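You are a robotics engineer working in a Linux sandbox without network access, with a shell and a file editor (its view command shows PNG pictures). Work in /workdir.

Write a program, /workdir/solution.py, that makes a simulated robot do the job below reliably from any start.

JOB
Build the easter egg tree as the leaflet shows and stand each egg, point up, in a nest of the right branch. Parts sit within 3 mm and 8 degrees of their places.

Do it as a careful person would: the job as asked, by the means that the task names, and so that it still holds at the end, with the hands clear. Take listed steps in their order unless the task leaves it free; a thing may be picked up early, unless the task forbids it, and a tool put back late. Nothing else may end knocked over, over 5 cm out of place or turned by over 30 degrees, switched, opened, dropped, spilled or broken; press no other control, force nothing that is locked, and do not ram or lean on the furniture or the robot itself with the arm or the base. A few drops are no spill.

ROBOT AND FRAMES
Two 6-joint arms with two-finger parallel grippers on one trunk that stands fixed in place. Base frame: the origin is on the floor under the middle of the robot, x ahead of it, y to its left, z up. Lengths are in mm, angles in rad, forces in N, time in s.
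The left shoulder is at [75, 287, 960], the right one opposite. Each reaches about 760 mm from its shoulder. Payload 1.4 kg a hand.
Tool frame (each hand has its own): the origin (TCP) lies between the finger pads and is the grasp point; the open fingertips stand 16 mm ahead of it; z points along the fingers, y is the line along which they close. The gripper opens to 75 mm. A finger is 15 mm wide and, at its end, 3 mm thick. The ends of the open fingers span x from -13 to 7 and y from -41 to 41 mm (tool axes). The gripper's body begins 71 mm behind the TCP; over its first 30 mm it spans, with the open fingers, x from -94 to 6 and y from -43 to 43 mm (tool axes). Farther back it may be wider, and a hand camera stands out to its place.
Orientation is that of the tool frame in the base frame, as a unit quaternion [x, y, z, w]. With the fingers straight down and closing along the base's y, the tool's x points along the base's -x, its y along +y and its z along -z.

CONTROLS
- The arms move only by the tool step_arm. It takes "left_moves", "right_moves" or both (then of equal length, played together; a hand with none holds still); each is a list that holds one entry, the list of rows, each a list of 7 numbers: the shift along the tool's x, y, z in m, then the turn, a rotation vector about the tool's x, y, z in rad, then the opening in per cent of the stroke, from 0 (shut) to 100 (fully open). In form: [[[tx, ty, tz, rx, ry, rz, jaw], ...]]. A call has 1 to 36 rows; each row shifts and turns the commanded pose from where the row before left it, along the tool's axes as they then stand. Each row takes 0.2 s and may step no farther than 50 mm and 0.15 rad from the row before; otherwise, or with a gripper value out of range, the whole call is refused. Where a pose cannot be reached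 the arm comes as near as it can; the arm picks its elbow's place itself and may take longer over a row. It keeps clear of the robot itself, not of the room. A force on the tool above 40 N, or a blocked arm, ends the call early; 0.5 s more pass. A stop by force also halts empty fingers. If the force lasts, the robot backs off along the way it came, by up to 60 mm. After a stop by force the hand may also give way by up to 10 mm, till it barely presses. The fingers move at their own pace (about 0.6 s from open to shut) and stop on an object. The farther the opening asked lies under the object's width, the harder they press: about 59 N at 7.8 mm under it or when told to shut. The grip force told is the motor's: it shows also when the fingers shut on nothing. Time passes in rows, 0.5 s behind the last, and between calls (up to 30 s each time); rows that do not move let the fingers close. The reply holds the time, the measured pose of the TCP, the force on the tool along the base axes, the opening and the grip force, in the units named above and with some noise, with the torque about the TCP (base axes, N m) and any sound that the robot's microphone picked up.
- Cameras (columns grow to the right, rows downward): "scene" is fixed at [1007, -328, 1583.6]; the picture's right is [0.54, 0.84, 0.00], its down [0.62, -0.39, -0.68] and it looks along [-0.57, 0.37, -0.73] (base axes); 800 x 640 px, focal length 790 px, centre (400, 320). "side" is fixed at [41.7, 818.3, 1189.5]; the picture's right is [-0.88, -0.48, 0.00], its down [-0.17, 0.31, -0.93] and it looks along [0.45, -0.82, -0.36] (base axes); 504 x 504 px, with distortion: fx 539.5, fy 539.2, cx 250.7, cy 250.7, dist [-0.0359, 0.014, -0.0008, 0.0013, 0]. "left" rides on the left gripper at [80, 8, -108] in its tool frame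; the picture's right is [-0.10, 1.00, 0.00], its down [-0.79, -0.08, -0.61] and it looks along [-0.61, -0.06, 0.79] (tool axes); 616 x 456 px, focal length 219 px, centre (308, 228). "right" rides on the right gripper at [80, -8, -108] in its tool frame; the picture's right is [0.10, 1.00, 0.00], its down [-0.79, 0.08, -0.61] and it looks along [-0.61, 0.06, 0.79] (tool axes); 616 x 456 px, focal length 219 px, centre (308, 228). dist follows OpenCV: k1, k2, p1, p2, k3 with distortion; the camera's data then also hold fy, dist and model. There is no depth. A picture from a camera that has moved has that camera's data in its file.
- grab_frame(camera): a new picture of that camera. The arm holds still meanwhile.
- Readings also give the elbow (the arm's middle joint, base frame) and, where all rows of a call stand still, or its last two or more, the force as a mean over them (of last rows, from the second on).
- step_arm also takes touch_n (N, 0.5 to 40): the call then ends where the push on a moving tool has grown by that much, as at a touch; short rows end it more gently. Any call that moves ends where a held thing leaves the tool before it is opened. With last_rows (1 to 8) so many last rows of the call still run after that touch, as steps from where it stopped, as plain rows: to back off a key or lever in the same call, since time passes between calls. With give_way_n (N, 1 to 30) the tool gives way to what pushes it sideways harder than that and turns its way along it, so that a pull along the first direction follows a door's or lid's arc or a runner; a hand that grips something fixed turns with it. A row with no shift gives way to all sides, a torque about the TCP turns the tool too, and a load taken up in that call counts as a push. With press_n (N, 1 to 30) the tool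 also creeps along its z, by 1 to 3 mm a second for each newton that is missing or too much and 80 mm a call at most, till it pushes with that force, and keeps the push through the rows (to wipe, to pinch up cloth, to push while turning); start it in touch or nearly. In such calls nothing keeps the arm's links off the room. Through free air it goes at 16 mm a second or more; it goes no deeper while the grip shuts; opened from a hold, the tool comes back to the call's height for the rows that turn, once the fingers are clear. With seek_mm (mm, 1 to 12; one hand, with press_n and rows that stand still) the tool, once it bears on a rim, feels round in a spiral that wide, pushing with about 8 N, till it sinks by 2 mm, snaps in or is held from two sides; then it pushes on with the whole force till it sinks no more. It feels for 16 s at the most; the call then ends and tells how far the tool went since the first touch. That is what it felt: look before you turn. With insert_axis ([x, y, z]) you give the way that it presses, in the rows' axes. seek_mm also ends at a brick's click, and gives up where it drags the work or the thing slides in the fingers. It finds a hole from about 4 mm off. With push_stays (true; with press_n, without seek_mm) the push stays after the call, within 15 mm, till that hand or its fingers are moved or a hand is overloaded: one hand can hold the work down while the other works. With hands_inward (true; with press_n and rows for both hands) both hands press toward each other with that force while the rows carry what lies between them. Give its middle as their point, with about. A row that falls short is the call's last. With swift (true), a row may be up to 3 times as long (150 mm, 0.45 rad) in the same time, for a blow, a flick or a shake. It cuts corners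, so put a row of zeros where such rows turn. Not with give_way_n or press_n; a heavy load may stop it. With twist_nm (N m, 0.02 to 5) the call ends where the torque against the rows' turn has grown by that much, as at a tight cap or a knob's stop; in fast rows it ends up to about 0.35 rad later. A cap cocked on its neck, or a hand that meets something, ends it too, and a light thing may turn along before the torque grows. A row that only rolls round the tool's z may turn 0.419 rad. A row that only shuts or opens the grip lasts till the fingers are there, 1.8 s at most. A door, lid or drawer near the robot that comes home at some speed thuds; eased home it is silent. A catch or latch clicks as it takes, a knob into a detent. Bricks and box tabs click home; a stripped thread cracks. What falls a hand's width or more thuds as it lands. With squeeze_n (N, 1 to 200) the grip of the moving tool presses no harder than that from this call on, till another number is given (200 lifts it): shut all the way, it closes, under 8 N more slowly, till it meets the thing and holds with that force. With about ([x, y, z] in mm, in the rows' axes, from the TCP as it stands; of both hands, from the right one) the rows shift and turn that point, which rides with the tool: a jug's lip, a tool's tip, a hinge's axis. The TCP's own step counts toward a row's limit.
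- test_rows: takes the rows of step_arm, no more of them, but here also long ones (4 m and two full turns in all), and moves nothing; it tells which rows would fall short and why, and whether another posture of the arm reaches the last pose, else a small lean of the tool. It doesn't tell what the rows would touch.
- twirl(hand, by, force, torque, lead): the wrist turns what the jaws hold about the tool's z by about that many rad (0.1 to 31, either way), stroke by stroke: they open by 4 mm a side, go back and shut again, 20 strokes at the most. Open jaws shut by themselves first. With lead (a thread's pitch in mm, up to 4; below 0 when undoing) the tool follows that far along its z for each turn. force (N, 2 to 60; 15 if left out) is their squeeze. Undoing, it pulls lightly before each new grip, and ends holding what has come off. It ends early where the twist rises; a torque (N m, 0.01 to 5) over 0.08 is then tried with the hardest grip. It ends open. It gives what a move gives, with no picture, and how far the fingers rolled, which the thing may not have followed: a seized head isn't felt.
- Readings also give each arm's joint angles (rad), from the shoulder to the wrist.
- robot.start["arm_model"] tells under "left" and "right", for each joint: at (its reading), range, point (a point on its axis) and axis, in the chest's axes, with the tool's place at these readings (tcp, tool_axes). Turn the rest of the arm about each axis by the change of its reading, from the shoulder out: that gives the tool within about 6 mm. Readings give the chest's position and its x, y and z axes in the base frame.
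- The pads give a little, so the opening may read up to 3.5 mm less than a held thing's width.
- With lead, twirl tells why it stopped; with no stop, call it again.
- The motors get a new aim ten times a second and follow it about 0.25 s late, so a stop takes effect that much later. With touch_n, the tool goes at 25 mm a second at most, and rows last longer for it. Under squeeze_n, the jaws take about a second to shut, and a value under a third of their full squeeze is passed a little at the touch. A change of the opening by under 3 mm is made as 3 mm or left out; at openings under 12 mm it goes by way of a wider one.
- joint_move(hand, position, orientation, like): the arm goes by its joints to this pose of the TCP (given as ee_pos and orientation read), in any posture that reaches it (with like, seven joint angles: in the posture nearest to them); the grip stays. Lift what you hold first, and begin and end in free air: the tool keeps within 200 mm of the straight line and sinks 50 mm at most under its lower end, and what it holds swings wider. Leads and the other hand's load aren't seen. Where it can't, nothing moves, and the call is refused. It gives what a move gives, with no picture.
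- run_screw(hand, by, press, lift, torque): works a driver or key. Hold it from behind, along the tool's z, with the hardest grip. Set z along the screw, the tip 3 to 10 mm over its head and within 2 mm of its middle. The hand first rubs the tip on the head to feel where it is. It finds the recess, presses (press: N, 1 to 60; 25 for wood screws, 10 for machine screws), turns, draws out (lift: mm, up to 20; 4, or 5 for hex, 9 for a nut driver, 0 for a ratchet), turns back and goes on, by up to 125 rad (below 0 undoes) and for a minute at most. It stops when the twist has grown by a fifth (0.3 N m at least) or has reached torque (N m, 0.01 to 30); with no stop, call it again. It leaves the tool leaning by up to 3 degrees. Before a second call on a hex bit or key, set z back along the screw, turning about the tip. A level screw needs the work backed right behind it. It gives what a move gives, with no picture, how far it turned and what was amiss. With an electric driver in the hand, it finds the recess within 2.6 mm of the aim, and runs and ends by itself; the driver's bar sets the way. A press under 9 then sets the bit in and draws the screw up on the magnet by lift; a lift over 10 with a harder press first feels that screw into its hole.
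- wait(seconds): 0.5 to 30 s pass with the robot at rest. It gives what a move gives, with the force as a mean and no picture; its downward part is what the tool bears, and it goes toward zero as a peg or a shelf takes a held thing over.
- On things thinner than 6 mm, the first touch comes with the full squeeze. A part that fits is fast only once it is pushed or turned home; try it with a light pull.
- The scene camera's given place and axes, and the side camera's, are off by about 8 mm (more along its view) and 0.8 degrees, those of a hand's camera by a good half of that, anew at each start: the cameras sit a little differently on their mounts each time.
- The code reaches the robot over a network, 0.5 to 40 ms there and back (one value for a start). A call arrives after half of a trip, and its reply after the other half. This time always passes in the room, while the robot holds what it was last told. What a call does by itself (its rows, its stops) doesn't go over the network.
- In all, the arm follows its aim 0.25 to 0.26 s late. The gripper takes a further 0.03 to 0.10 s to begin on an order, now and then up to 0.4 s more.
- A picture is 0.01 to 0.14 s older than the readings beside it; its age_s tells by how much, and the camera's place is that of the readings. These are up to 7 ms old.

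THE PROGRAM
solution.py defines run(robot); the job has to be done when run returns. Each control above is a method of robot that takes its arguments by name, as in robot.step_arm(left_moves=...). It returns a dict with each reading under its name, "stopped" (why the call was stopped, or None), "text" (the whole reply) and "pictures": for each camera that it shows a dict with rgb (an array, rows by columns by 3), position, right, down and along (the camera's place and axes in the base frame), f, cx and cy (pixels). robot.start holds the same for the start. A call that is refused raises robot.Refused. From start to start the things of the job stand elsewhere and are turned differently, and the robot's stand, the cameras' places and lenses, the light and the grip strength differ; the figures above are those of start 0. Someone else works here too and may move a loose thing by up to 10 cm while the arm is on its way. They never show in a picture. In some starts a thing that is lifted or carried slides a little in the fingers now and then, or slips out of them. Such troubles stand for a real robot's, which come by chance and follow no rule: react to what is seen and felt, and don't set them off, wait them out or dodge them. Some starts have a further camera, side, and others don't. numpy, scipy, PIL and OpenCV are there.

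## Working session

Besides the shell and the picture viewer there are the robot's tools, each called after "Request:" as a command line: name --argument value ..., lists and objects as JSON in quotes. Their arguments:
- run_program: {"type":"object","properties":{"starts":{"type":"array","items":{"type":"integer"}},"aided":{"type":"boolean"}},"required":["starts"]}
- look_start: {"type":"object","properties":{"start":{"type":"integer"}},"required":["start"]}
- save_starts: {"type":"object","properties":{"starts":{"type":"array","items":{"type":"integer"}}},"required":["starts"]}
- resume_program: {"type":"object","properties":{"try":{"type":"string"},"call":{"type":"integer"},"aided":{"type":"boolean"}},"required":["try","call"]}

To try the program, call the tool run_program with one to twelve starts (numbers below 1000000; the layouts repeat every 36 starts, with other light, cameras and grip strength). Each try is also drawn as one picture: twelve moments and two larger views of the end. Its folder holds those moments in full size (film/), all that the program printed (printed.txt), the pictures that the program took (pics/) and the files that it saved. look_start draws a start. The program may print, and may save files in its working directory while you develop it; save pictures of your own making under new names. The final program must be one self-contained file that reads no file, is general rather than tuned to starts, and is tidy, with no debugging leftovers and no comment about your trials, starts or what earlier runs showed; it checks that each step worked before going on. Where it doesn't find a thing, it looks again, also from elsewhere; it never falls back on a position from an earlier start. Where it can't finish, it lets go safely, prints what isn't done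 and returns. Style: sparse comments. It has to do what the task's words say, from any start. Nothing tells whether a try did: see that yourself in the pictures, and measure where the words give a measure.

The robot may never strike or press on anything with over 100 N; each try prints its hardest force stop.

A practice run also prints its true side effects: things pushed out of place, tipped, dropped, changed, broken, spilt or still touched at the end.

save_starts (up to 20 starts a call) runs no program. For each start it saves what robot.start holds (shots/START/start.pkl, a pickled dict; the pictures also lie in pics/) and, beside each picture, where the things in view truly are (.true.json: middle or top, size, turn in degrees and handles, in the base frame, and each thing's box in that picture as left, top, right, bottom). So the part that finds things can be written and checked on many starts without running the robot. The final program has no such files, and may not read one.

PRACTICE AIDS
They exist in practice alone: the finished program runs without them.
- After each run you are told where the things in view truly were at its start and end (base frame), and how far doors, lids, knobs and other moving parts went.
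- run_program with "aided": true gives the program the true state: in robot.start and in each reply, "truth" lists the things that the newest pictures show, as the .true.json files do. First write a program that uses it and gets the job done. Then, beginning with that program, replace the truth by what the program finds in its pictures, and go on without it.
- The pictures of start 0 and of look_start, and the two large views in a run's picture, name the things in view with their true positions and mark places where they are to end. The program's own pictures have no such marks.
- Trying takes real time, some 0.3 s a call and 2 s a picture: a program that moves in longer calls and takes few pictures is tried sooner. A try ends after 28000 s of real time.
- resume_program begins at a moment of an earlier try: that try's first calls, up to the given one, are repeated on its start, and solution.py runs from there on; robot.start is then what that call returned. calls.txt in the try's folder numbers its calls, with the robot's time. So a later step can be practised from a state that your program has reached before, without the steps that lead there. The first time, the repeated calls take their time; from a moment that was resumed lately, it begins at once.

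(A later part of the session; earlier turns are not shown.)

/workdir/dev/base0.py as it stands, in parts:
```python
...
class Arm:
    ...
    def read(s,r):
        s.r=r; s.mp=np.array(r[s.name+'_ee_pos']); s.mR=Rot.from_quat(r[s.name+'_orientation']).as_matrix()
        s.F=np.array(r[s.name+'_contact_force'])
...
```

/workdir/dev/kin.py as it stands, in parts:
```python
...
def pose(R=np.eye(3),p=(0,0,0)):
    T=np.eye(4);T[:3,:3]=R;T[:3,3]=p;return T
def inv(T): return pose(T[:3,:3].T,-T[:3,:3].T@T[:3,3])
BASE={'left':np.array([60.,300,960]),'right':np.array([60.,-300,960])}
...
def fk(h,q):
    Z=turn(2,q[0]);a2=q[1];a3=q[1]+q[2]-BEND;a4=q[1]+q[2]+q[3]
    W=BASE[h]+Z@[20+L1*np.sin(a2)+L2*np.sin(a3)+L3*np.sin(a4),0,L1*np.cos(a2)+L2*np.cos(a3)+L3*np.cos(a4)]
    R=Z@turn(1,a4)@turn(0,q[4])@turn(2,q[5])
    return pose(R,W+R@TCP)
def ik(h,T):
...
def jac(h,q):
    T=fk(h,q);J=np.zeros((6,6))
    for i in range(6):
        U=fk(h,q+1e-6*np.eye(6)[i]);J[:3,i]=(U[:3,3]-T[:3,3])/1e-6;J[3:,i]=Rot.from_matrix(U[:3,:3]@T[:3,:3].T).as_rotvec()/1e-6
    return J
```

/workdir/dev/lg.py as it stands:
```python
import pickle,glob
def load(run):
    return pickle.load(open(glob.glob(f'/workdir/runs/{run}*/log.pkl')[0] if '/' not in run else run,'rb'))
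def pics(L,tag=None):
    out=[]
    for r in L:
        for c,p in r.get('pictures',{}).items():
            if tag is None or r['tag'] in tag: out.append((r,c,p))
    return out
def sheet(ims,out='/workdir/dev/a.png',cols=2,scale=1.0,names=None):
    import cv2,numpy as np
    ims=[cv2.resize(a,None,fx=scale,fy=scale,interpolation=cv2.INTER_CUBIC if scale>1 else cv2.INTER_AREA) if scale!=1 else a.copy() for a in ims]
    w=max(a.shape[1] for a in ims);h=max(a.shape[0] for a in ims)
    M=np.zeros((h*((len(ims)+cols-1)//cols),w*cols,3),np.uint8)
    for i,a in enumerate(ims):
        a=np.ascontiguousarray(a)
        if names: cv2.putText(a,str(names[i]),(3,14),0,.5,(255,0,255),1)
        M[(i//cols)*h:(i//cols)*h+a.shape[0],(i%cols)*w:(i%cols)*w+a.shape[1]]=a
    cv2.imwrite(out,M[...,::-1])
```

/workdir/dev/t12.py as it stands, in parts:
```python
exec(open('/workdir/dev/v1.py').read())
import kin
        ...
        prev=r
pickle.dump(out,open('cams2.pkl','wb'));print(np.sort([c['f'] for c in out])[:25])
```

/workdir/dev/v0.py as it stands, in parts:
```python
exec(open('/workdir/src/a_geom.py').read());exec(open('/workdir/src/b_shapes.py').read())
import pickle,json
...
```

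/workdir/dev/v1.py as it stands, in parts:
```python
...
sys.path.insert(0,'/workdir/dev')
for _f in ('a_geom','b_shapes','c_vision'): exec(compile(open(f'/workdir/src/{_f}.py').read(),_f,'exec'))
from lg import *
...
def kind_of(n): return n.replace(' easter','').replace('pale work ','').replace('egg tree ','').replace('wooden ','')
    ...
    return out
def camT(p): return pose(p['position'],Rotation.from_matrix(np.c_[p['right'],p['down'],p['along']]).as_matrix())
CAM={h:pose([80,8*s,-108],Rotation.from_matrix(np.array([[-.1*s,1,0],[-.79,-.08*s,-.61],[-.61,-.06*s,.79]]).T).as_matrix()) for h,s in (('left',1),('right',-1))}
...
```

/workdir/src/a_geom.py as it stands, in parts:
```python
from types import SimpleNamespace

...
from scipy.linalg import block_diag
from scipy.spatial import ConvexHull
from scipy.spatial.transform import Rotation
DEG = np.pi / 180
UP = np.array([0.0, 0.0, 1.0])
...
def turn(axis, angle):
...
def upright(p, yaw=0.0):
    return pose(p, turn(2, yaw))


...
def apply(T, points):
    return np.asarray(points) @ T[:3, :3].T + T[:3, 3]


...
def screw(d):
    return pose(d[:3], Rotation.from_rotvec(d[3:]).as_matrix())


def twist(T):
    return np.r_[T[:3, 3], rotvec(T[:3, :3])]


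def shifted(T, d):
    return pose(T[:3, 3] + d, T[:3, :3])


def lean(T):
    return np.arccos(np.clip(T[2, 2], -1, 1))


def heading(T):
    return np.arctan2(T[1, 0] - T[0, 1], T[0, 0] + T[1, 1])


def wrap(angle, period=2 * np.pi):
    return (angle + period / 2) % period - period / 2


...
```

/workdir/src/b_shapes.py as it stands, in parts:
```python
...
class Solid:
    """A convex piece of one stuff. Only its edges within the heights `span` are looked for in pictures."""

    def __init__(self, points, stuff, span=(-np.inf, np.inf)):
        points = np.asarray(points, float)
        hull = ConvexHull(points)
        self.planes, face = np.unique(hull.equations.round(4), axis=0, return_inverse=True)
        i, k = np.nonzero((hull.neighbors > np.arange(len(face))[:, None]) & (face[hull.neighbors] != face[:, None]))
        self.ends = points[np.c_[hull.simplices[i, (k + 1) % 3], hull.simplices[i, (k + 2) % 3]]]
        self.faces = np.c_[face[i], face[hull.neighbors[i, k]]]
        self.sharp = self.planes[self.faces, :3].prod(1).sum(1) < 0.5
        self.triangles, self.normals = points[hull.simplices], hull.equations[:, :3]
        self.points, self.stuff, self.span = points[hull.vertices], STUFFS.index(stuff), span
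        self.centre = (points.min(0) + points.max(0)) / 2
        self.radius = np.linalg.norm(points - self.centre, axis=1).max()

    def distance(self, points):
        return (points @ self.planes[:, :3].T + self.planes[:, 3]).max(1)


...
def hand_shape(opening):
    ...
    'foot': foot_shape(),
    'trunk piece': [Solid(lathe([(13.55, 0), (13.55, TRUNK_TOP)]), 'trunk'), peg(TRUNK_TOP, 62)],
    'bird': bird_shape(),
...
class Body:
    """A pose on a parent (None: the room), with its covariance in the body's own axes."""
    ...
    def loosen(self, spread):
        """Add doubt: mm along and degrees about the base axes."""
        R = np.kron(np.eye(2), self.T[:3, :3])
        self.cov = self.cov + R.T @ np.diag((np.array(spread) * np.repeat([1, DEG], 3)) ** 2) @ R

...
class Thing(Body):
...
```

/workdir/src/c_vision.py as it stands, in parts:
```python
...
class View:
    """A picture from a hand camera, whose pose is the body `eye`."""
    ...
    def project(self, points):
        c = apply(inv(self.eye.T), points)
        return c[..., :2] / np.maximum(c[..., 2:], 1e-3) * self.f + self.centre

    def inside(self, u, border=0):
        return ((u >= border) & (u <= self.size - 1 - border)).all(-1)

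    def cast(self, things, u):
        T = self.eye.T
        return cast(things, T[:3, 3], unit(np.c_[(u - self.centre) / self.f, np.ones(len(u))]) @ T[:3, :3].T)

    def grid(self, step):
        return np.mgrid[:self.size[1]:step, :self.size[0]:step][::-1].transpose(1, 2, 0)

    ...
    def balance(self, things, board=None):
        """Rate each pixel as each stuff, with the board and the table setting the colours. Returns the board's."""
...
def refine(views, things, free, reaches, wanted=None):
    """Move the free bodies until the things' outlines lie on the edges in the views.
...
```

```bash
cd /workdir/dev; cat > t13.py <<'EOF'
exec(open('/workdir/dev/v1.py').read())
import kin
from scipy.optimize import least_squares
C=[c for c in pickle.load(open('cams2.pkl','rb')) if c['f']>.7]
logs={st:load('004_start%d/'%st if 0 else glob.glob('/workdir/runs/004_start%d/log.pkl'%st)[0]) for st in (2,4,13,27)}
for c in C:
    if 's' in c: continue
    c['s']=np.zeros(6);cmd=None
    for r in logs[c['st']]:
        if r.get('hand')==c['h'] and 'cmd' in r: cmd=r['cmd']
        if c['h'] in r.get('pictures',{}) and r['pictures'][c['h']]['position'] is not None and np.allclose(r['pictures'][c['h']]['position'],c['p']['position']) and cmd is not None:
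            c['s']=np.clip((kin.ik(c['h'],cmd)-c['q']+[0,.003,.004,0,0,0])/[.004,.014,.01,.01,.007,.007],-1,1);break
def grav(h,q):
    J=kin.jac(h,q);return -J[2]/400
for c in C: c['g']=grav(c['h'],c['q']);c['W']=np.linalg.cholesky(np.linalg.inv(c['cov']*2+np.diag([.3]*3+[.001]*3)**2)).T
def model(x,c):
    dq=x[:6]+x[6:12]*c['s']+x[12:18]*c['g']+x[18:24]*(c['q']-[0,.6,1.5,.8,0,0])
    return pose(x[30:33],Rotation.from_rotvec(x[33:36]).as_matrix())@kin.fk(c['h'],c['q']+dq)@inv(kin.fk(c['h'],c['q']))@camT(c['p'])@screw(x[24:30])
for name,sg in (('offs+mount',[.03,0,0,0,3,.008,0,0]),('+play',[.03,.005,0,0,3,.008,0,0]),('+sag',[.03,.005,.015,0,3,.008,0,0]),('+gain',[.03,.005,0,.01,3,.008,0,0]),('all',[.03,.005,.015,.01,3,.008,0,0]),('all+base',[.03,.005,.015,.01,3,.008,3,.003])):
    S=np.r_[np.repeat(sg[:4],6),np.repeat(sg[4:],3)]+1e-7;R=[]
    for key in sorted({(c['st'],c['h']) for c in C}):
        cs=[c for c in C if (c['st'],c['h'])==key]
        if key[0]<2 and name!='+play': continue
        f=lambda z:np.r_[np.concatenate([c['W']@twist(inv(model(z*S,c))@c['T']) for c in cs]),z]
        o=least_squares(f,np.zeros(36),max_nfev=6);x=o.x*S
        r=np.array([twist(inv(model(x,c))@c['T']) for c in cs]);R.append(r)
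        if name in('all',) or key[0]<2: print(key,len(cs),'off',np.round(x[:6]*1e3),'play',np.round(x[6:12]*1e3,1),'sag',np.round(x[12:18]*1e3),'gain',np.round(x[18:24]*1e3),x[24:27],np.round(x[27:30]*1e3))
    print(name,np.sqrt((np.concatenate(R)**2).mean(0))*[1,1,1,1e3,1e3,1e3])
EOF
export OMP_NUM_THREADS=1; python t13.py
```

```text
offs+mount [3.5  2.8  2.16 5.6  5.9  5.1 ]
(0, 'left') 14 off [-31. -45.  44. -51. -54.  19.] play [-3.  -0.7 -0.6 -0.8 -2.5 -0.9] sag [ 0. -0.  0.  0. -0. -0.] gain [ 0.  0.  0. -0. -0. -0.] [-3.65 -2.83 -4.35] [-7.  2.  8.]
(1, 'right') 14 off [ -3.  16. -13.   8.  12.   1.] play [-3.6 -1.7 -0.5 -0.6 -2.1 -1.3] sag [-0.  0. -0.  0.  0.  0.] gain [ 0.  0. -0. -0.  0.  0.] [-0.21  1.8   4.82] [5. 1. 1.]
+play [2.78 2.4  1.63 5.15 5.05 4.77]
+sag [2.96 2.51 1.63 4.97 5.33 4.63]
+gain [2.33 2.22 1.36 5.56 5.8  5.27]
(2, 'left') 8 off [ 9. -4. -4.  9. 24. 52.] play [-2.9 -2.5 -0.4  1.1  0.6 -2.9] sag [-0. 14. -1.  7. 15.  0.] gain [ -7.  -9.  -4.   1. -15.   1.] [ 2.71 -1.81  2.56] [-1. -5. -2.]
(2, 'right') 16 off [ -8. -77.  93. -94. -30.  42.] play [-2.  -1.1 -1.6 -2.6  1.4 -2.3] sag [ -0.  33. -37.  28.  39.  -1.] gain [17.  7.  0.  8. 12.  3.] [ 6.37 -0.16 -5.8 ] [ 4. -5. -7.]
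(4, 'left') 8 off [ -1. -33.  32. -31.  -4. -12.] play [-2.9 -0.8 -0.8 -1.3 -2.1 -1.7] sag [-0.  4.  3. 11. 12. -0.] gain [  4.   9.  -4.  -4. -10.   1.] [-0.57  1.13 -3.34] [-4.  1.  0.]
(4, 'right') 15 off [-13.  31. -67.  80. -29.  19.] play [-3.2 -4.2 -3.7 -4.2 -3.3 -2.1] sag [  0.  38. -14.  17. -10.   7.] gain [-25. -20.  12.  10.  20.  -3.] [-1.41  6.83 -2.38] [13. -7.  6.]
(13, 'left') 8 off [-16.   6. -10.  20. -54. -15.] play [-3.3  2.5  3.5  3.3 -0.  -3.7] sag [ -0.  10. -14.   2.  11.   1.] gain [-13. -16.  -3.  -6.  -6.   1.] [-0.05 -6.66 -1.  ] [-8.  5.  1.]
(13, 'right') 15 off [ 11. -33.  35. -27.  14. -35.] play [-3.  -1.5  0.1 -1.6 -0.1 -2. ] sag [  0.  18. -32.   5.  21.   0.] gain [ 3. 10.  1. -6. -6.  0.] [ 1.83 -2.26 10.61] [ 3.  2. -9.]
(27, 'left') 8 off [ 10. -51.  60. -64.  20. -32.] play [-3.   5.2  2.4 -3.9 -0.7 -0.4] sag [ 0.  6. 13. 53. 14.  1.] gain [ 18.  32. -17.  -5.  -9.   0.] [-0.46  5.57 -5.35] [1. 5. 2.]
(27, 'right') 15 off [-26.  61. -98.  92. -15. -34.] play [ -5.1  -2.9  -3.9  -2.4 -10.3  -0.1] sag [ -0. -15.  45.  39. -29.   4.] gain [-3. -6.  4.  3.  2. -2.] [-2.93 -0.29 -4.22] [-0.  8.  5.]
all [2.33 2.07 1.27 5.37 5.69 4.97]
all+base [0.7  1.05 0.63 3.79 2.51 2.06]
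```

```bash
cd /workdir/dev; cat > t14.py <<'EOF'
exec(open('t13.py').read().split("def model")[0])
def model(x,c):
    dq=x[:6]+x[6:12]*c['s']+x[12:18]*c['g']+x[18:24]*(c['q']-[0,.6,1.5,.8,0,0])
    T=kin.fk(c['h'],c['q']+dq)@screw(x[39:45]);T=pose(T[:3,3],Rotation.from_rotvec(x[36:39]).as_matrix()@T[:3,:3])
    b=kin.BASE[c['h']]
    return pose(x[30:33]+b,Rotation.from_rotvec(x[33:36]).as_matrix())@pose(-b)@T@inv(kin.fk(c['h'],c['q']))@camT(c['p'])@screw(x[24:30])
for name,sg in (('cart',[0,.003,0,0,3,.008,10,0,.03,0,.03]),('joint+shift',[.03,.003,0,0,3,.008,10,0,0,0,0]),('joint+shift+rot',[.03,.003,0,0,3,.008,10,.02,0,0,0]),('joint+shift+sag',[.03,.003,.015,0,3,.008,10,0,0,0,0]),('joint+shift+gain',[.03,.003,0,.01,3,.008,10,0,0,0,0]),('joint+shift+cart',[.03,.003,0,0,3,.008,10,0,.03,0,.03])):
    S=np.r_[np.repeat(sg[:4],6),np.repeat(sg[4:],3)]+1e-7;R=[];cost=0
    for key in sorted({(c['st'],c['h']) for c in C}):
        cs=[c for c in C if (c['st'],c['h'])==key]
        if key[0]<2: continue
        f=lambda z:np.r_[np.concatenate([c['W']@twist(inv(model(z*S,c))@c['T']) for c in cs]),z]
        o=least_squares(f,np.zeros(45),max_nfev=5);x=o.x*S;cost+=o.cost
        r=np.array([twist(inv(model(x,c))@c['T']) for c in cs]);R.append(r)
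        if name in('joint+shift+sag',): print(key,len(cs),'off',np.round(x[:6]*1e3),'play',np.round(x[6:12]*1e3,1),'sag',np.round(x[12:18]*1e3),x[24:27],np.round(x[27:30]*1e3),x[30:33])
    print(name,'%.0f'%cost,np.sqrt((np.concatenate(R)**2).mean(0))*[1,1,1,1e3,1e3,1e3],np.median(abs(np.concatenate(R)),0)*[1,1,1,1e3,1e3,1e3])
EOF
export OMP_NUM_THREADS=1; python t14.py
```

```text
cart 12476 [ 3.35  3.55  2.49 16.47 11.07 11.33] [1.87 2.   1.15 8.79 5.59 5.21]
joint+shift 740 [1.06 1.35 0.77 5.32 3.59 3.22] [0.53 0.73 0.35 3.81 2.09 2.22]
joint+shift+rot 391 [0.72 1.18 0.72 4.98 2.19 1.96] [0.33 0.56 0.24 3.16 1.2  0.95]
(2, 'left') 8 off [ 11. -21.  19.   4.  25.  51.] play [-2.5 -1.5 -0.2  2.  -1.2 -1.3] sag [ 0. 13.  0. -2. 27. -0.] [ 2.71 -2.69  3.05] [ 1. -5. -2.] [ 5.48 -1.87  0.63]
(2, 'right') 16 off [-12. -21.   0. -60. -31.  32.] play [-2.6 -0.9 -0.9 -0.7 -2.2 -1. ] sag [  0.  14.  -3.   9. -12.  -0.] [ 6.29 -0.89 -2.59] [ 2. -3. -6.] [-15.36  -0.88  -1.44]
(4, 'left') 8 off [  1. -20.  22. -35.  -5. -10.] play [-2.8 -0.3 -0.6 -0.1 -2.3 -1.6] sag [-0.  9. -6. 18. 23. -1.] [ 0.05  1.69 -4.1 ] [-2. -1. -2.] [-3.72 -0.9   2.41]
(4, 'right') 15 off [-11. -14.  11.  69. -33.  31.] play [-2.8 -3.8 -2.7 -1.2 -1.2 -1.2] sag [-0. 17. -4. 20. -4.  4.] [-1.17  0.88  0.26] [ 5. -4.  1.] [19.14 -2.03 -0.75]
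(13, 'left') 8 off [ -5. -17.  15.  16. -54. -11.] play [-2.8 -0.   0.3  2.4 -1.  -1.4] sag [ 0.  8. -3.  7. 19.  0.] [ 0.98 -6.69 -0.99] [-9.  4.  0.] [ 5.54 -6.43 -1.96]
(13, 'right') 15 off [  4. -18.  10. -30.  19. -44.] play [-3.1 -0.6 -0.7 -0.8 -1.5 -1.1] sag [  0.  12. -10.  15.  12.   0.] [ 1.04 -0.95  9.31] [ 3.  4. -3.] [-4.77  4.47 -0.4 ]
(27, 'left') 8 off [  9. -24.  17. -72.  22. -31.] play [-2.7  1.   1.   0.  -2.5 -2.2] sag [-0. 17.  2.  7. 23. -1.] [-1.17  5.04 -3.98] [4. 6. 3.] [-12.45   1.92   4.33]
(27, 'right') 15 off [ -7.  11. -14.  64. -23. -16.] play [-2.9  1.4  0.2 -1.3 -3.1 -1. ] sag [ 0. -6. 25. 25. 16.  1.] [-2.33 -0.79 -5.22] [-0.  3.  4.] [17.27 -2.15  2.38]
joint+shift+sag 462 [0.96 1.13 0.68 4.15 3.11 2.76] [0.56 0.47 0.3  1.96 1.86 1.98]
joint+shift+gain 462 [1.01 1.14 0.71 4.29 3.5  2.55] [0.61 0.55 0.29 2.18 2.18 1.8 ]
joint+shift+cart 383 [0.8  1.32 0.7  4.99 2.42 1.91] [0.38 0.67 0.26 2.99 1.21 0.89]
```

```bash
cd /workdir/dev; cat > t15.py <<'EOF'
exec(open('/workdir/dev/v1.py').read())
ims=[]
for st,cam in ((0,'scene'),(0,'side')):
    p=pickle.load(open(f'../shots/{st}/start.pkl','rb'))['pictures'][cam];v=View(p,Body(camT(p)));a=p['rgb'].copy()
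    for B,col in ((box((-100,130),(-400,400),(850,895)),(255,0,255)),):
        B=np.array(B,float)
        for i in range(8):
            for j in range(i):
                if (B[i]!=B[j]).sum()==1:
                    X=np.linspace(B[i],B[j],60);X=X[apply(inv(v.eye.T),X)[:,2]>50]
                    for u in v.project(X): cv2.circle(a,(int(u[0]),int(u[1])),1,col,-1)
    ims.append(a[:420])
sheet(ims,cols=2)
EOF
python t15.py
```

```text
(no output)
```

View /workdir/dev/a.png

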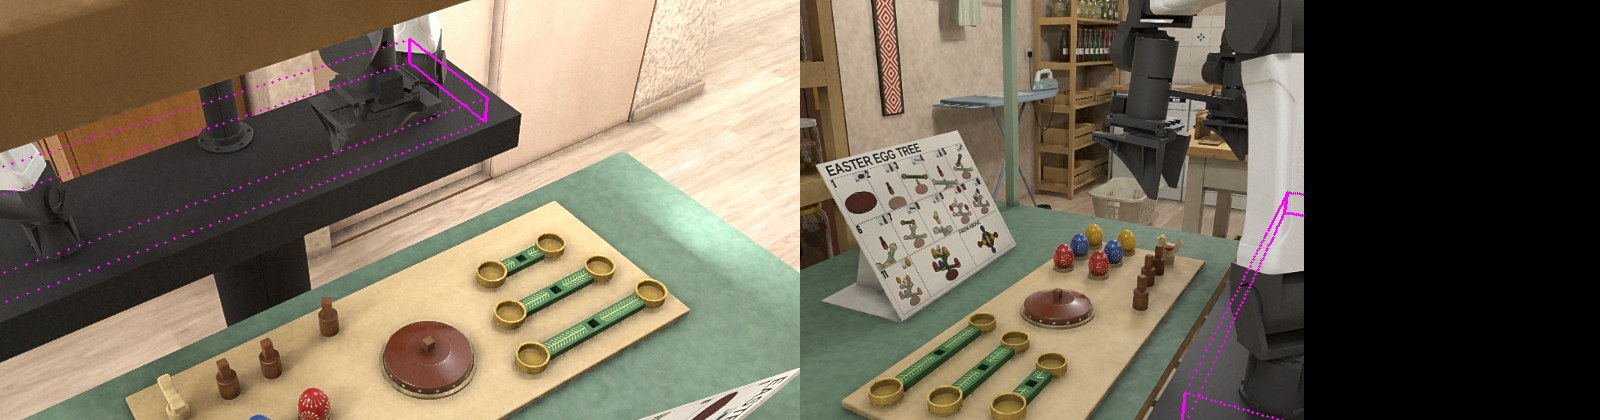

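```bash
cd /workdir/dev; cat > t15.py <<'EOF'
exec(open('/workdir/dev/v1.py').read())
c=[c for c in pickle.load(open('cams0.pkl','rb')) if c[0]==0 and c[1]=='scene'][0];print(c[4])
T=c[3];p=c[8]
def ray(u): return T[:3,:3]@np.r_[(np.array(u)-[p['cx'],p['cy']])/p['f'],1]
for z in (840,860,880,900,920):
    at=lambda u,z=z:T[:3,3]+ray(u)*(z-T[2,3])/ray(u)[2]
    a=at((520,113));r=ray((519,147));b=T[:3,3]+r*(a[0]-T[0,3])/r[0]
    print(z,'base',at((52,243)),'post',at((226,140)),'corner',a,'bottom',b,'edge',at((0,325)),'column',at((228,326),700))
c=[c for c in pickle.load(open('cams2.pkl','rb')) if c['tag']=='grip_side'][0];T=c['T'];p=c['p'];print(c['f'],T[:3,3])
for u in ((108+0/1.6,100/1.6),(108+234/1.6,256/1.6),(108+237/1.6,288/1.6),(108+0/1.6,205/1.6)):
    r=ray(u);print([T[:3,3]+r*(x-T[0,3])/r[0] for x in (160,180,200)])
EOF
python t15.py
```

```text
0.6094107037369654
840 base [  22.2  -304.66  840.  ] post [-71.87   8.1  840.  ] corner [136.61 453.81 840.  ] bottom [136.61 460.18 769.24] edge [ 144.23 -407.28  840.  ] column [ 178.51 -129.22  700.  ]
860 base [  48.75 -305.57  860.  ] post [-42.78  -1.23 860.  ] corner [160.09 432.47 860.  ] bottom [160.09 438.67 791.14] edge [ 167.5  -405.43  860.  ] column [ 178.51 -129.22  700.  ]
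880 base [  75.31 -306.48  880.  ] post [-13.69 -10.56 880.  ] corner [183.57 411.14 880.  ] bottom [183.57 417.17 813.05] edge [ 190.77 -403.57  880.  ] column [ 178.51 -129.22  700.  ]
900 base [ 101.87 -307.39  900.  ] post [ 15.4 -19.9 900. ] corner [207.04 389.81 900.  ] bottom [207.04 395.67 834.95] edge [ 214.04 -401.72  900.  ] column [ 178.51 -129.22  700.  ]
920 base [ 128.42 -308.3   920.  ] post [ 44.49 -29.23 920.  ] corner [230.52 368.48 920.  ] bottom [230.52 374.16 856.86] edge [ 237.31 -399.87  920.  ] column [ 178.51 -129.22  700.  ]Traceback (most recent call last):
  File "/workdir/dev/t15.py", line 9, in <module>
    c=[c for c in pickle.load(open('cams2.pkl','rb')) if c['tag']=='grip_side'][0];T=c['T'];p=c['p'];print(c['f'],T[:3,3])
      ~~~~~~~~~~~~~~~~~~~~~~~~~~~~~~~~~~~~~~~~~~~~~~~~~~~~~~~~~~~~~~~~~~~~~~~~~^^^
IndexError: list index out of range
```

```bash
cd /workdir; cat >> src/c_vision.py <<'EOF'


# ---------------------------------------------------------------- finding

def resting(kind):
    """The ways a thing can rest on a level surface, as poses about a point of that surface."""
    def spun(T, step, end=360):
        return [upright((0, 0, 0), yaw) @ T for yaw in np.arange(0, end, step) * DEG]

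    if kind in REACH:
        return spun(np.eye(4), 4, 180)
    if kind == 'bird':
        sides = [pose((0, 30 * s, 13.5), turn(0, 99 * s * DEG)) for s in (-1, 1)]
        return spun(np.eye(4), 15) + spun(sides[0], 15) + spun(sides[1], 15)
    lying = pose((-24, 0, 13.5 if kind == 'trunk piece' else 21), turn(1, np.pi / 2))
    return [np.eye(4)] + ([] if kind == 'foot' else spun(lying, 15))


def skin(kind):
    """Points spread over a thing's surface, with their normals, the area each stands for and their stuff."""
    rng, parts = np.random.default_rng(0), []
    solids = [solid for solid in SHAPES[kind] if solid.span != UNSEEN]
    for solid in solids:
        t = solid.triangles
        area = np.linalg.norm(np.cross(t[:, 1] - t[:, 0], t[:, 2] - t[:, 0]), axis=1) / 2
        k = rng.choice(len(t), 400, p=area / area.sum())
        points = np.einsum('nk,nkj->nj', rng.dirichlet([1, 1, 1], 400), t[k])
        bare = np.flatnonzero(np.all([other is solid or other.distance(points) > 0.05 for other in solids
                                      if other is not solid] + [np.ones(400, bool)], 0))
        few = bare[:180 // len(solids)]
        parts.append((points[few], solid.normals[k[few]], np.full(len(few), area.sum() * len(bare) / 400 / len(few)),
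                      np.full(len(few), solid.stuff)))
    return [np.concatenate(a) for a in zip(*parts)]


def gains(view, things):
    """For every third pixel: how much better each stuff explains it than the things do, and their depth."""
    u = view.grid(3)
    depth, _, stuff, _ = view.cast(things, u.reshape(-1, 2))
    odds, stuff = view.odds[:, ::3, ::3], stuff.reshape(u.shape[:2])
    known = np.where(stuff < 2, odds[:2].max(0), np.take_along_axis(odds, stuff[None], 0)[0])
    return np.clip(np.log((odds + 1) / (known + 1)), -2.5, 2.5), depth.reshape(u.shape[:2])


def evidence(views, maps, surface, T, shifts):
    """How much a thing posed at T and moved by each of the shifts adds to explaining the views."""
    points, normals, area, stuff = surface
    points, normals, total = apply(T, points), normals @ T[:3, :3].T, 0
    for view, (gain, depth) in zip(views, maps):
        to_eye = view.eye.T[:3, 3] - points - shifts[:, None]
        far = np.linalg.norm(to_eye, axis=2)
        pixels = area * np.maximum((to_eye * normals).sum(2), 0) * view.f ** 2 / far ** 3
        u = view.project(points + shifts[:, None])
        col, row = np.moveaxis(((np.clip(u, 0, view.size - 3) + 1.5) / 3).astype(int), 2, 0)
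        total = total + (gain[stuff, row, col] * pixels * view.inside(u) * (depth[row, col] > far - 6)).sum(1)
    return total


def candidates(views, things, kind, spots, count=4):
    """The likeliest resting poses of one more thing of this kind, among the spots, with their evidence."""
    maps, surface, rests = [gains(view, things) for view in views], skin(kind), resting(kind)
    stuff, height = (STUFFS.index('red'), 28) if kind == 'bird' else (SHAPES[kind][0].stuff, 16)
    hint = 0
    for view, (gain, _) in zip(views, maps):
        near = ndimage.maximum_filter(gain[stuff], 3) if kind == 'bird' else ndimage.uniform_filter(gain[stuff], 3)
        u = view.project(spots + UP * height)
        hint = hint + np.maximum(near[tuple((np.clip(u, 0, view.size - 1)[:, ::-1] / 3).astype(int).T)], 0) * view.inside(u)
    spots = spots[np.argsort(-hint)[:max(min((hint > 0.5).sum(), 900), 1)]]
    scores = np.array([evidence(views, maps, surface, T, spots) for T in rests])
    ways = np.array([T[:3, 2] if kind != 'bird' else T[:3, 0] + 2 * T[:3, 1] for T in rests])
    found = []
    for _ in range(count):
        i, j = np.unravel_index(scores.argmax(), scores.shape)
        if scores[i, j] > max(0, 0.3 * found[0][1] if found else 0):
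            found.append((shifted(rests[i], spots[j]), scores[i, j]))
        scores[np.ix_(np.linalg.norm(ways - ways[i], axis=1) < 1.2, np.linalg.norm(spots - spots[j], axis=1) < 25)] = 0
    return found


def fit_alone(views, things, thing, T, spread, reaches):
    """Fit one thing from the pose T; returns how well its outline is borne out, its pose and covariance."""
    thing.put(T, spread, thing.parent)
    seen, share = refine(views, things, [thing], reaches, [thing])[thing]
    sharpness = sum((view.last.weight * np.exp(-2 * view.last.miss ** 2)).sum() for view in views) / max(seen, 1)
    return share + sharpness, thing.local, thing.cov


def fit_spin(views, things, thing, spread):
    """Fit a thing with a square peg, trying the turns about its own axis that the outline could mistake."""
    T = thing.T
    _, thing.local, thing.cov = max((fit_alone(views, things, thing, T @ upright((0, 0, 0), a * DEG), spread, (3, 2, 1.5))
                                     for a in (0, 18, -18, 36, -36)), key=lambda fit: fit[0])


def find(views, things, kind, spots):
    """One more thing of this kind as the views show it, or None."""
    thing, fits = Thing(kind, np.eye(4), np.ones(6)), []
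    found = candidates(views, things, kind, spots)
    for T, score in found:
        spread = (5, 5, 2, 10, 10, 10) if lean(T) > 1 else (5, 5, 1, 1, 1, 10)
        quality, T, _ = fit_alone(views, things + [thing], thing, T, spread, (8, 4, 2, 1.5))
        fits.append((quality * score ** (0.2 if kind == 'bird' else 0.6), quality, T, spread))
    if not fits or max(fits, key=lambda fit: fit[0])[1] < 0.5:
        return None
    _, thing.quality, T, spread = max(fits, key=lambda fit: fit[0])
    thing.put(T, spread)
    if kind in ('foot', 'trunk piece'):
        fit_spin(views, things + [thing], thing, spread)
    return thing


def find_board(view, level):
    """Where a level board at this height best lies between table on all sides, as the view shows it."""
    area = Thing('board', upright((450, 0, level)), np.ones(6))
    area.solids = [Solid(box((-250, 250), (-600, 600), (-1, 0)), 'board')]
    tone = view.balance([area])
    cells = np.mgrid[50:950:5, -800:800:5].transpose(1, 2, 0)
    u = view.project(np.dstack([cells, np.full(cells.shape[:2], level)]))
    table, board = view.at(view.odds[0], u), view.at(view.odds[1], u)
    vote = np.float32((board - table) / (board + table + 1) * view.inside(u))
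    best = []
    for yaw in np.arange(-9, 10, 3) * DEG:
        off = abs(np.mgrid[-230:231:5, -440:441:5].transpose(1, 2, 0) @ turn(2, yaw)[:2, :2]) - (150, 370)
        edge = off.max(2)
        score = cv2.filter2D(vote, -1, np.float32(np.where(edge < 0, 0.3 + 0.7 * (edge > -40), -1.0 * (edge < 40))),
                             borderType=cv2.BORDER_CONSTANT)
        best.append((score.max(), yaw, *cells.reshape(-1, 2)[score.argmax()]))
    _, yaw, x, y = max(best)
    return upright((x, y, level), yaw), tone
EOF
cat > src/d_arm.py <<'EOF'


# ---------------------------------------------------------------- arms

class Mishap(Exception):
    """A step did not go as it should."""


UPPER, FORE, WRIST, BEND, TCP = 264.0, 252.24, 74.0, 0.24017, np.array([44.0, 0.0, 166.3])
LOWEST = np.array([-2.3, -1.45, 0.48, -1.47, -1.47, -1.97])
HIGHEST = np.array([2.3, 1.97, 2.95, 1.47, 1.47, 1.97])
PLAY = np.array([3.0, 1.0, 0.7, 0.8, 2.0, 1.3]) / 1000
STROKE, SQUEEZE = 75.0, 20


def links(q):
    """The middles of the shoulder, the elbow and both wrist joints, from the arm's foot."""
    pitch = np.cumsum(q[1:4]) - (0, BEND, 0)
    out = 20 + np.r_[0, np.cumsum((UPPER, FORE, WRIST) * np.sin(pitch))]
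    return np.c_[out * np.cos(q[0]), out * np.sin(q[0]), np.r_[0, np.cumsum((UPPER, FORE, WRIST) * np.cos(pitch))]]


def forward(q):
    R = turn(2, q[0]) @ turn(1, q[1] + q[2] + q[3]) @ turn(0, q[4]) @ turn(2, q[5])
    return pose(links(q)[3] + R @ TCP, R)


def inverse(T):
    wrist = T[:3, 3] - T[:3, :3] @ TCP
    swing = np.arctan2(wrist[1], wrist[0])
    M = turn(2, swing).T @ T[:3, :3]
    pitch = np.arctan2(M[0, 2], M[2, 2]) % (2 * np.pi)
    out, up = np.hypot(wrist[0], wrist[1]) - 20 - WRIST * np.sin(pitch), wrist[2] - WRIST * np.cos(pitch)
    bend = np.arccos(np.clip((out ** 2 + up ** 2 - UPPER ** 2 - FORE ** 2) / (2 * UPPER * FORE), -1, 1))
    lift = np.arctan2(out, up) - np.arctan2(FORE * np.sin(bend), UPPER + FORE * np.cos(bend))
    return np.array([swing, lift, bend + BEND, pitch - lift - bend - BEND,
                     -np.arcsin(np.clip(M[1, 2], -1, 1)), np.arctan2(M[1, 0], M[1, 1])])


def load(q):
    """Roughly, the weight's lever on each joint."""
    levers = 0.62 * np.sin(np.cumsum(q[1:4]))
    return np.r_[0, np.cumsum(levers[::-1])[::-1], 0.4 * np.sin(q[4]) * np.cos(q[1:4].sum()), 0]


def slopes(f, x):
    """How the pose f(x) moves, in its own axes, with each element of x."""
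    back = inv(f(x))
    return np.array([twist(back @ f(x + d)) for d in 1e-5 * np.eye(len(x))]).T / 1e-5


def hand_balls(opening):
    """Balls (x, y, z, radius) that fill out the hand, in the tool's axes."""
    z = np.array([15.5, 9, 1, -8, -18, -28, -38, -49, -60])
    backs, thicks = np.interp(-z, (-16, 11, 37, 60), (-7, -26, -47, -92)), np.interp(-z, (-16, 11, 37, 60), (3, 7, 17, 24))
    balls = [(x, side * (opening / 2 + y), c, np.interp(-c, (0, 60), (0, 4)))
             for c, back, thick in zip(z, backs, thicks) for x in np.linspace(back, 6.5, int((6.5 - back) / 11) + 2)
             for side in (-1, 1) for y in (0, thick)]
    balls += [(x, y, -85, 21) for x in np.linspace(-80, -8, 4) for y in np.linspace(-34, 34, 4)]
    balls += [(-44, 0, c, 37) for c in (-120, -145, -170)]
    return np.array(balls + [(80, 0, -110, 21), (55, 0, -118, 17), (30, 0, -124, 17), (5, 0, -128, 17)])


class Arm:
    """One arm: its readings, a running estimate of how they differ from the truth, and its moves."""

    def __init__(self, robot, name):
        self.robot, self.name, self.sign = robot, name, 1 if name == 'right' else -1
        self.foot = pose((60, -300 * self.sign, 960))
        self.read(robot.start)
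        self.command, self.jaw, self.side, self.held = self.told, STROKE, np.zeros(6), None
        self.lag = np.array([(-7, -28, -22, -19, -13, -13), (6, 22, 16, 16, 11, 12)]) / 1000
        picture = robot.start['pictures'].get(name) or robot.grab_frame(camera=name)['pictures'][name]
        axes = Rotation.from_matrix(np.c_[picture['right'], picture['down'], picture['along']]).as_matrix()
        self.mount = inv(self.told) @ pose(picture['position'], axes)
        # Joint offsets, joint sag, the foot's pose and the camera mount's pose.
        self.bias = np.zeros(24)
        self.doubt = np.diag(np.r_[0.015, 0.02, 0.02, 0.05, 0.04, 0.04, [0.012] * 6,
                                   np.repeat([8, 0.012, 3.5, 0.008], 3)] ** 2)
        self.eye, self.tone = Body(np.eye(4)), None
        self.hand = Thing('hand', inv(self.mount), (4, 4, 4, 0.3, 0.3, 0.3), self.eye)
        self.predict()

    def read(self, reply):
        self.reply, self.opening = reply, reply[self.name + '_grip_width']
        self.told = pose(reply[self.name + '_ee_pos'], Rotation.from_quat(reply[self.name + '_orientation']).as_matrix())
        j = reply[self.name + '_joint angles']
        q = np.array([self.sign * j[0], j[1], j[3], j[4], self.sign * (j[5] - np.pi / 2), self.sign * j[6]])
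        scale = np.repeat([10, 1400], 3)
        J, off = slopes(forward, q) * scale[:, None], twist(inv(self.foot @ forward(q)) @ self.told) * scale
        self.q = q + np.linalg.solve(J.T @ J + 1e6 * np.eye(6), J.T @ off)

    def eye_at(self, q, side, bias):
        true = q + bias[:6] + bias[6:12] * load(q) - PLAY * side
        return self.foot @ screw(bias[12:18]) @ forward(true) @ self.mount @ screw(bias[18:])

    def predict(self):
        self.eye.local = self.expected = self.eye_at(self.q, self.side, self.bias)
        self.H = slopes(lambda bias: self.eye_at(self.q, self.side, bias), self.bias)
        self.eye.cov = self.spread = self.H @ self.doubt @ self.H.T + np.diag(np.repeat([0.1, 3e-4], 3) ** 2)
        self.before = self.foot @ screw(self.bias[12:18])
        self.after = self.mount @ screw(self.bias[18:]) @ self.hand.local
        self.hand.solids = hand_shape(self.opening)

    def learn(self):
        """Take the camera's pose as fitted to a picture into the estimate."""
        seen, cov = self.eye.local, self.eye.cov
        gain = self.doubt @ self.H.T @ np.linalg.inv(self.spread)
        for _ in range(2):
            self.bias = self.bias + gain @ twist(inv(self.eye_at(self.q, self.side, self.bias)) @ seen)
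        self.doubt = self.doubt - gain @ (self.spread - cov) @ gain.T
        self.predict()

    def tool(self, q, side=0):
        return self.before @ forward(q + self.bias[:6] + self.bias[6:12] * load(q) - PLAY * side) @ self.after

    def joints(self, T, side=0):
        """The readings at which the tool is truly at T, or None if it cannot get there."""
        q = inverse(inv(self.before) @ T @ inv(self.after)) - self.bias[:6] + PLAY * side
        q = q - self.bias[6:12] * load(q)
        return q if (q > LOWEST).all() and (q < HIGHEST).all() and q[2] + self.bias[2] > 0.36 else None

    def balls(self, q, hand):
        """Balls that fill out the arm at q, with the given ones in its hand."""
        joints = apply(self.foot, links(q))
        limbs = np.concatenate([np.linspace(a, b, n) for a, b, n in zip(joints, joints[1:], (5, 7, 2))])[2:]
        return np.r_[np.c_[apply(self.tool(q), hand[:, :3]), hand[:, 3]], np.c_[limbs, np.full(len(limbs), 42)]]

    def send(self, aims, rest, **options):
        """Command the joint angles one after the other, then hold still for `rest` rows."""
        rows, jaw = [], float(np.clip(self.jaw / STROKE * 100, 0, 100))
        for aim in aims:
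            goal = self.foot @ forward(aim)
            whole = twist(inv(self.command) @ goal)
            for left in range(int(max(np.linalg.norm(whole[:3]) / 48, np.linalg.norm(whole[3:]) / 0.145)) + 1, 0, -1):
                d = twist(inv(self.command) @ goal) / left
                self.command = self.command @ screw(d)
                rows.append([*map(float, d[:3] / 1000), *map(float, d[3:]), jaw])
        rows += [[0, 0, 0, 0, 0, 0, jaw]] * rest
        start = self.q
        for i in range(0, len(rows), 36):
            reply = self.robot.step_arm(**{self.name + '_moves': [rows[i:i + 36]]}, **options)
            trouble = reply['stopped'] or next((key for key in reply if 'out of reach' in key), None)
            self.read(reply)
            if trouble:
                self.restart()
                break
        self.doubt[:6, :6] += np.eye(6) * (0.004 ** 2 * np.linalg.norm(self.q - start) + 0.0003 ** 2)
        self.predict()
        if trouble:
            raise Mishap(f'the {self.name} arm stopped: {trouble}')

    def restart(self):
        """After a stop, make the commanded pose a known one again."""
        self.command = shifted(self.told, UP * 3)
        try:
            self.robot.joint_move(hand=self.name, position=self.command[:3, 3].tolist(), like=list(self.reply[self.name + '_joint angles']),
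                                  orientation=Rotation.from_matrix(self.command[:3, :3]).as_quat().tolist())
        except self.robot.Refused:
            self.command = self.told
        self.read(self.robot.wait(seconds=0.5))

    def follow(self, route, pace=35, ease=False, last=None):
        """Go through the joint angles of the route, at `pace` mm a row, commanding ahead by the joints' friction.

        With ease, the commands end in the middle of the friction, where no joint creeps on.
        """
        aims, q, run = [], self.q, np.zeros(6)
        for goal in route:
            d = twist(inv(forward(q)) @ forward(goal))
            count = int(max(np.linalg.norm(d[:3]) / pace, np.linalg.norm(d[3:]) / 0.12, abs(goal - q).max() / 0.15)) + 1
            step = (goal - q) / count
            for _ in range(count):
                q, run = q + step, np.where(step * run > 0, run + step, step)
                self.side = np.clip(self.side + step / 0.003, -1, 1)
                aims.append(q + self.lag.mean(0) + self.side * (self.lag[1] - self.lag[0]) / 2)
        pushed = aims[-1]
        self.send(aims + ([pushed, pushed, q + self.lag.mean(0)] if ease else []), 0 if ease else 2)
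        for i in np.flatnonzero((abs(run) > 0.009) & (abs(self.q - q) < 0.02)):
            self.lag[int(run[i] > 0), i] += 0.4 * (q[i] - self.q[i])

    def line(self, T, pace=14):
        """Take the tool straight to T."""
        start = self.hand.T
        d = twist(inv(start) @ T)
        count = int(np.linalg.norm(d[:3]) / 25) + 1
        route = [self.joints(start @ screw(d * (k + 1) / count)) for k in range(count)]
        if route[-1] is None:
            raise Mishap(f'the {self.name} arm cannot reach')
        self.follow([q for q in route if q is not None], pace)

    def run_up(self, away):
        """A small step in all joints, enough to free each from its friction, that moves the tool about by `away`."""
        J = self.hand.T[:3, :3] @ slopes(self.tool, self.q)[:3]
        least, plain = np.array([9, 20, 16, 16, 15, 15]) / 1000, np.linalg.pinv(J) @ away
        steps = [signs * np.maximum(least, signs * plain) for signs in map(np.array, product((-1, 1), repeat=6))]
        return min((step for step in steps if step[1] < 0), key=lambda step: np.linalg.norm(J @ step - away))

    def settle(self, q, back):
        """Back off and come again, so that every joint ends moving and lands alike each time."""
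        self.follow([q + back, q + back, q + back / 2, q], 40, ease=True)

    def dip(self, angle):
        """Lower the arm by the shoulder alone; friction holds the other joints where they are."""
        aim = self.q + self.lag.mean(0)
        aim[1] = self.q[1] + self.lag[1, 1]
        self.side[1] = 1
        self.send([aim + np.eye(6)[1] * angle * k / 3 for k in (1, 2, 3)], 2)

    def grip(self, opening):
        self.jaw = opening
        self.send([], 1 if opening else 3, squeeze_n=SQUEEZE)
EOF
python - <<'EOF'
s=open('/workdir/src/a_geom.py').read()
s=s.replace("from types import","from itertools import product\nfrom types import").replace("import ConvexHull","import ConvexHull, cKDTree")
open('/workdir/src/a_geom.py','w').write(s)
s=open('/workdir/dev/v1.py').read()
s=s.replace("'c_vision')","'c_vision','d_arm')")
open('/workdir/dev/v1.py','w').write(s)
EOF
cd dev; cat > t16.py <<'EOF'
exec(open('/workdir/dev/v1.py').read())
class Rb: pass
KINDS=['foot','long branch','middle branch','short branch']+[c+' egg' for c in ('red','red','blue','blue','yellow','yellow')]+['trunk piece']*3+['bird']
for st in map(int,sys.argv[1:]):
    t0=time.time()
    rb=Rb();rb.start=pickle.load(open(f'../shots/{st}/start.pkl','rb'));tr={}
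    for f in glob.glob(f'../shots/{st}/pics/*.true.json'):
        for o in json.load(open(f))['things']: tr[tuple(o['centre'])]=o
    tr=list(tr.values());B=[o for o in tr if 'board' in o['name']][0]['centre']
    arms=[Arm(rb,h) for h in ('left','right')];views=[View(rb.start['pictures'][a.name],a.eye) for a in arms];msg=''
    board=Thing('board',upright((B[0],B[1],752)),np.ones(6));things=[board]+[a.hand for a in arms]
    for a,v in zip(arms,views):
        T,a.tone=find_board(v,752)
        a.eye.local=board.T@inv(T)@a.eye.local;a.eye.loosen((10,10,10,2,2,2));v.balance(things,a.tone)
        s=refine([v],things,[a.eye],(30,20,12,6,3,2),[board]);v.balance(things,a.tone)
        s2=refine([v],things,[a.hand],(16,10,5,2),[a.hand])
        msg+=' %s %s board %d %.2f hand %.2f'%(a.name[0],np.round(T[:2,3]-B[:2]),*s[board],s2[a.hand][1])
    g=np.mgrid[-200:191:4,-520:521:4].reshape(2,-1).T;spots=apply(board.T,np.c_[g,np.where((abs(g)<(150,370)).all(1),0,-12)])
    for k in KINDS:
        t=find(views,things,k,spots)
        if t is None: msg+=' | NO '+k;continue
        things.append(t)
        if k=='short branch': refine(views,things,[a.eye for a in arms]+things[3:],(4,2))
        P=np.concatenate([apply(t.T,s.points) for s in t.solids if s.span!=UNSEEN]);c=(P.min(0)+P.max(0))/2
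        o=min([o for o in tr if kind_of(o['name'])==k],key=lambda o:np.linalg.norm(c-o['centre']));d=np.linalg.norm((c-o['centre'])[:2])
        dy=wrap(heading(t.T)/DEG-o['yaw']-90*(k=='bird'),{'bird':360,'trunk piece':90,'foot':90}.get(k,180)) if o['tilt']<5 and 'egg' not in k else 0
        if d>4 or abs(lean(t.T)/DEG-o['tilt'])>15 or abs(dy)>6 or t.quality<.8: msg+=' | %s d%.0f lean %.0f/%d yaw %.0f q%.2f'%(k,d,lean(t.T)/DEG,o['tilt'],dy,t.quality)
    print(st,msg,'%.0fs'%(time.time()-t0),flush=True)
EOF
export OMP_NUM_THREADS=1; (python t16.py 0 2 4 7 9 11 13 15 > t16a.txt 2>&1 &); python t16.py 16 17 20 23 27 30 34 35; sleep 5; cat t16a.txt
```

```text
Traceback (most recent call last):
  File "/workdir/dev/t16.py", line 10, in <module>
    arms=[Arm(rb,h) for h in ('left','right')];views=[View(rb.start['pictures'][a.name],a.eye) for a in arms];msg=''
          ~~~^^^^^^
  File "d_arm", line 82, in __init__
  File "d_arm", line 98, in predict
  File "d_arm", line 94, in eye_at
ValueError: operands could not be broadcast together with shapes (6,) (126,) Traceback (most recent call last):
  File "/workdir/dev/t16.py", line 10, in <module>
    arms=[Arm(rb,h) for h in ('left','right')];views=[View(rb.start['pictures'][a.name],a.eye) for a in arms];msg=''
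          ~~~^^^^^^
  File "d_arm", line 82, in __init__
  File "d_arm", line 98, in predict
  File "d_arm", line 94, in eye_at
ValueError: operands could not be broadcast together with shapes (6,) (126,) 
```

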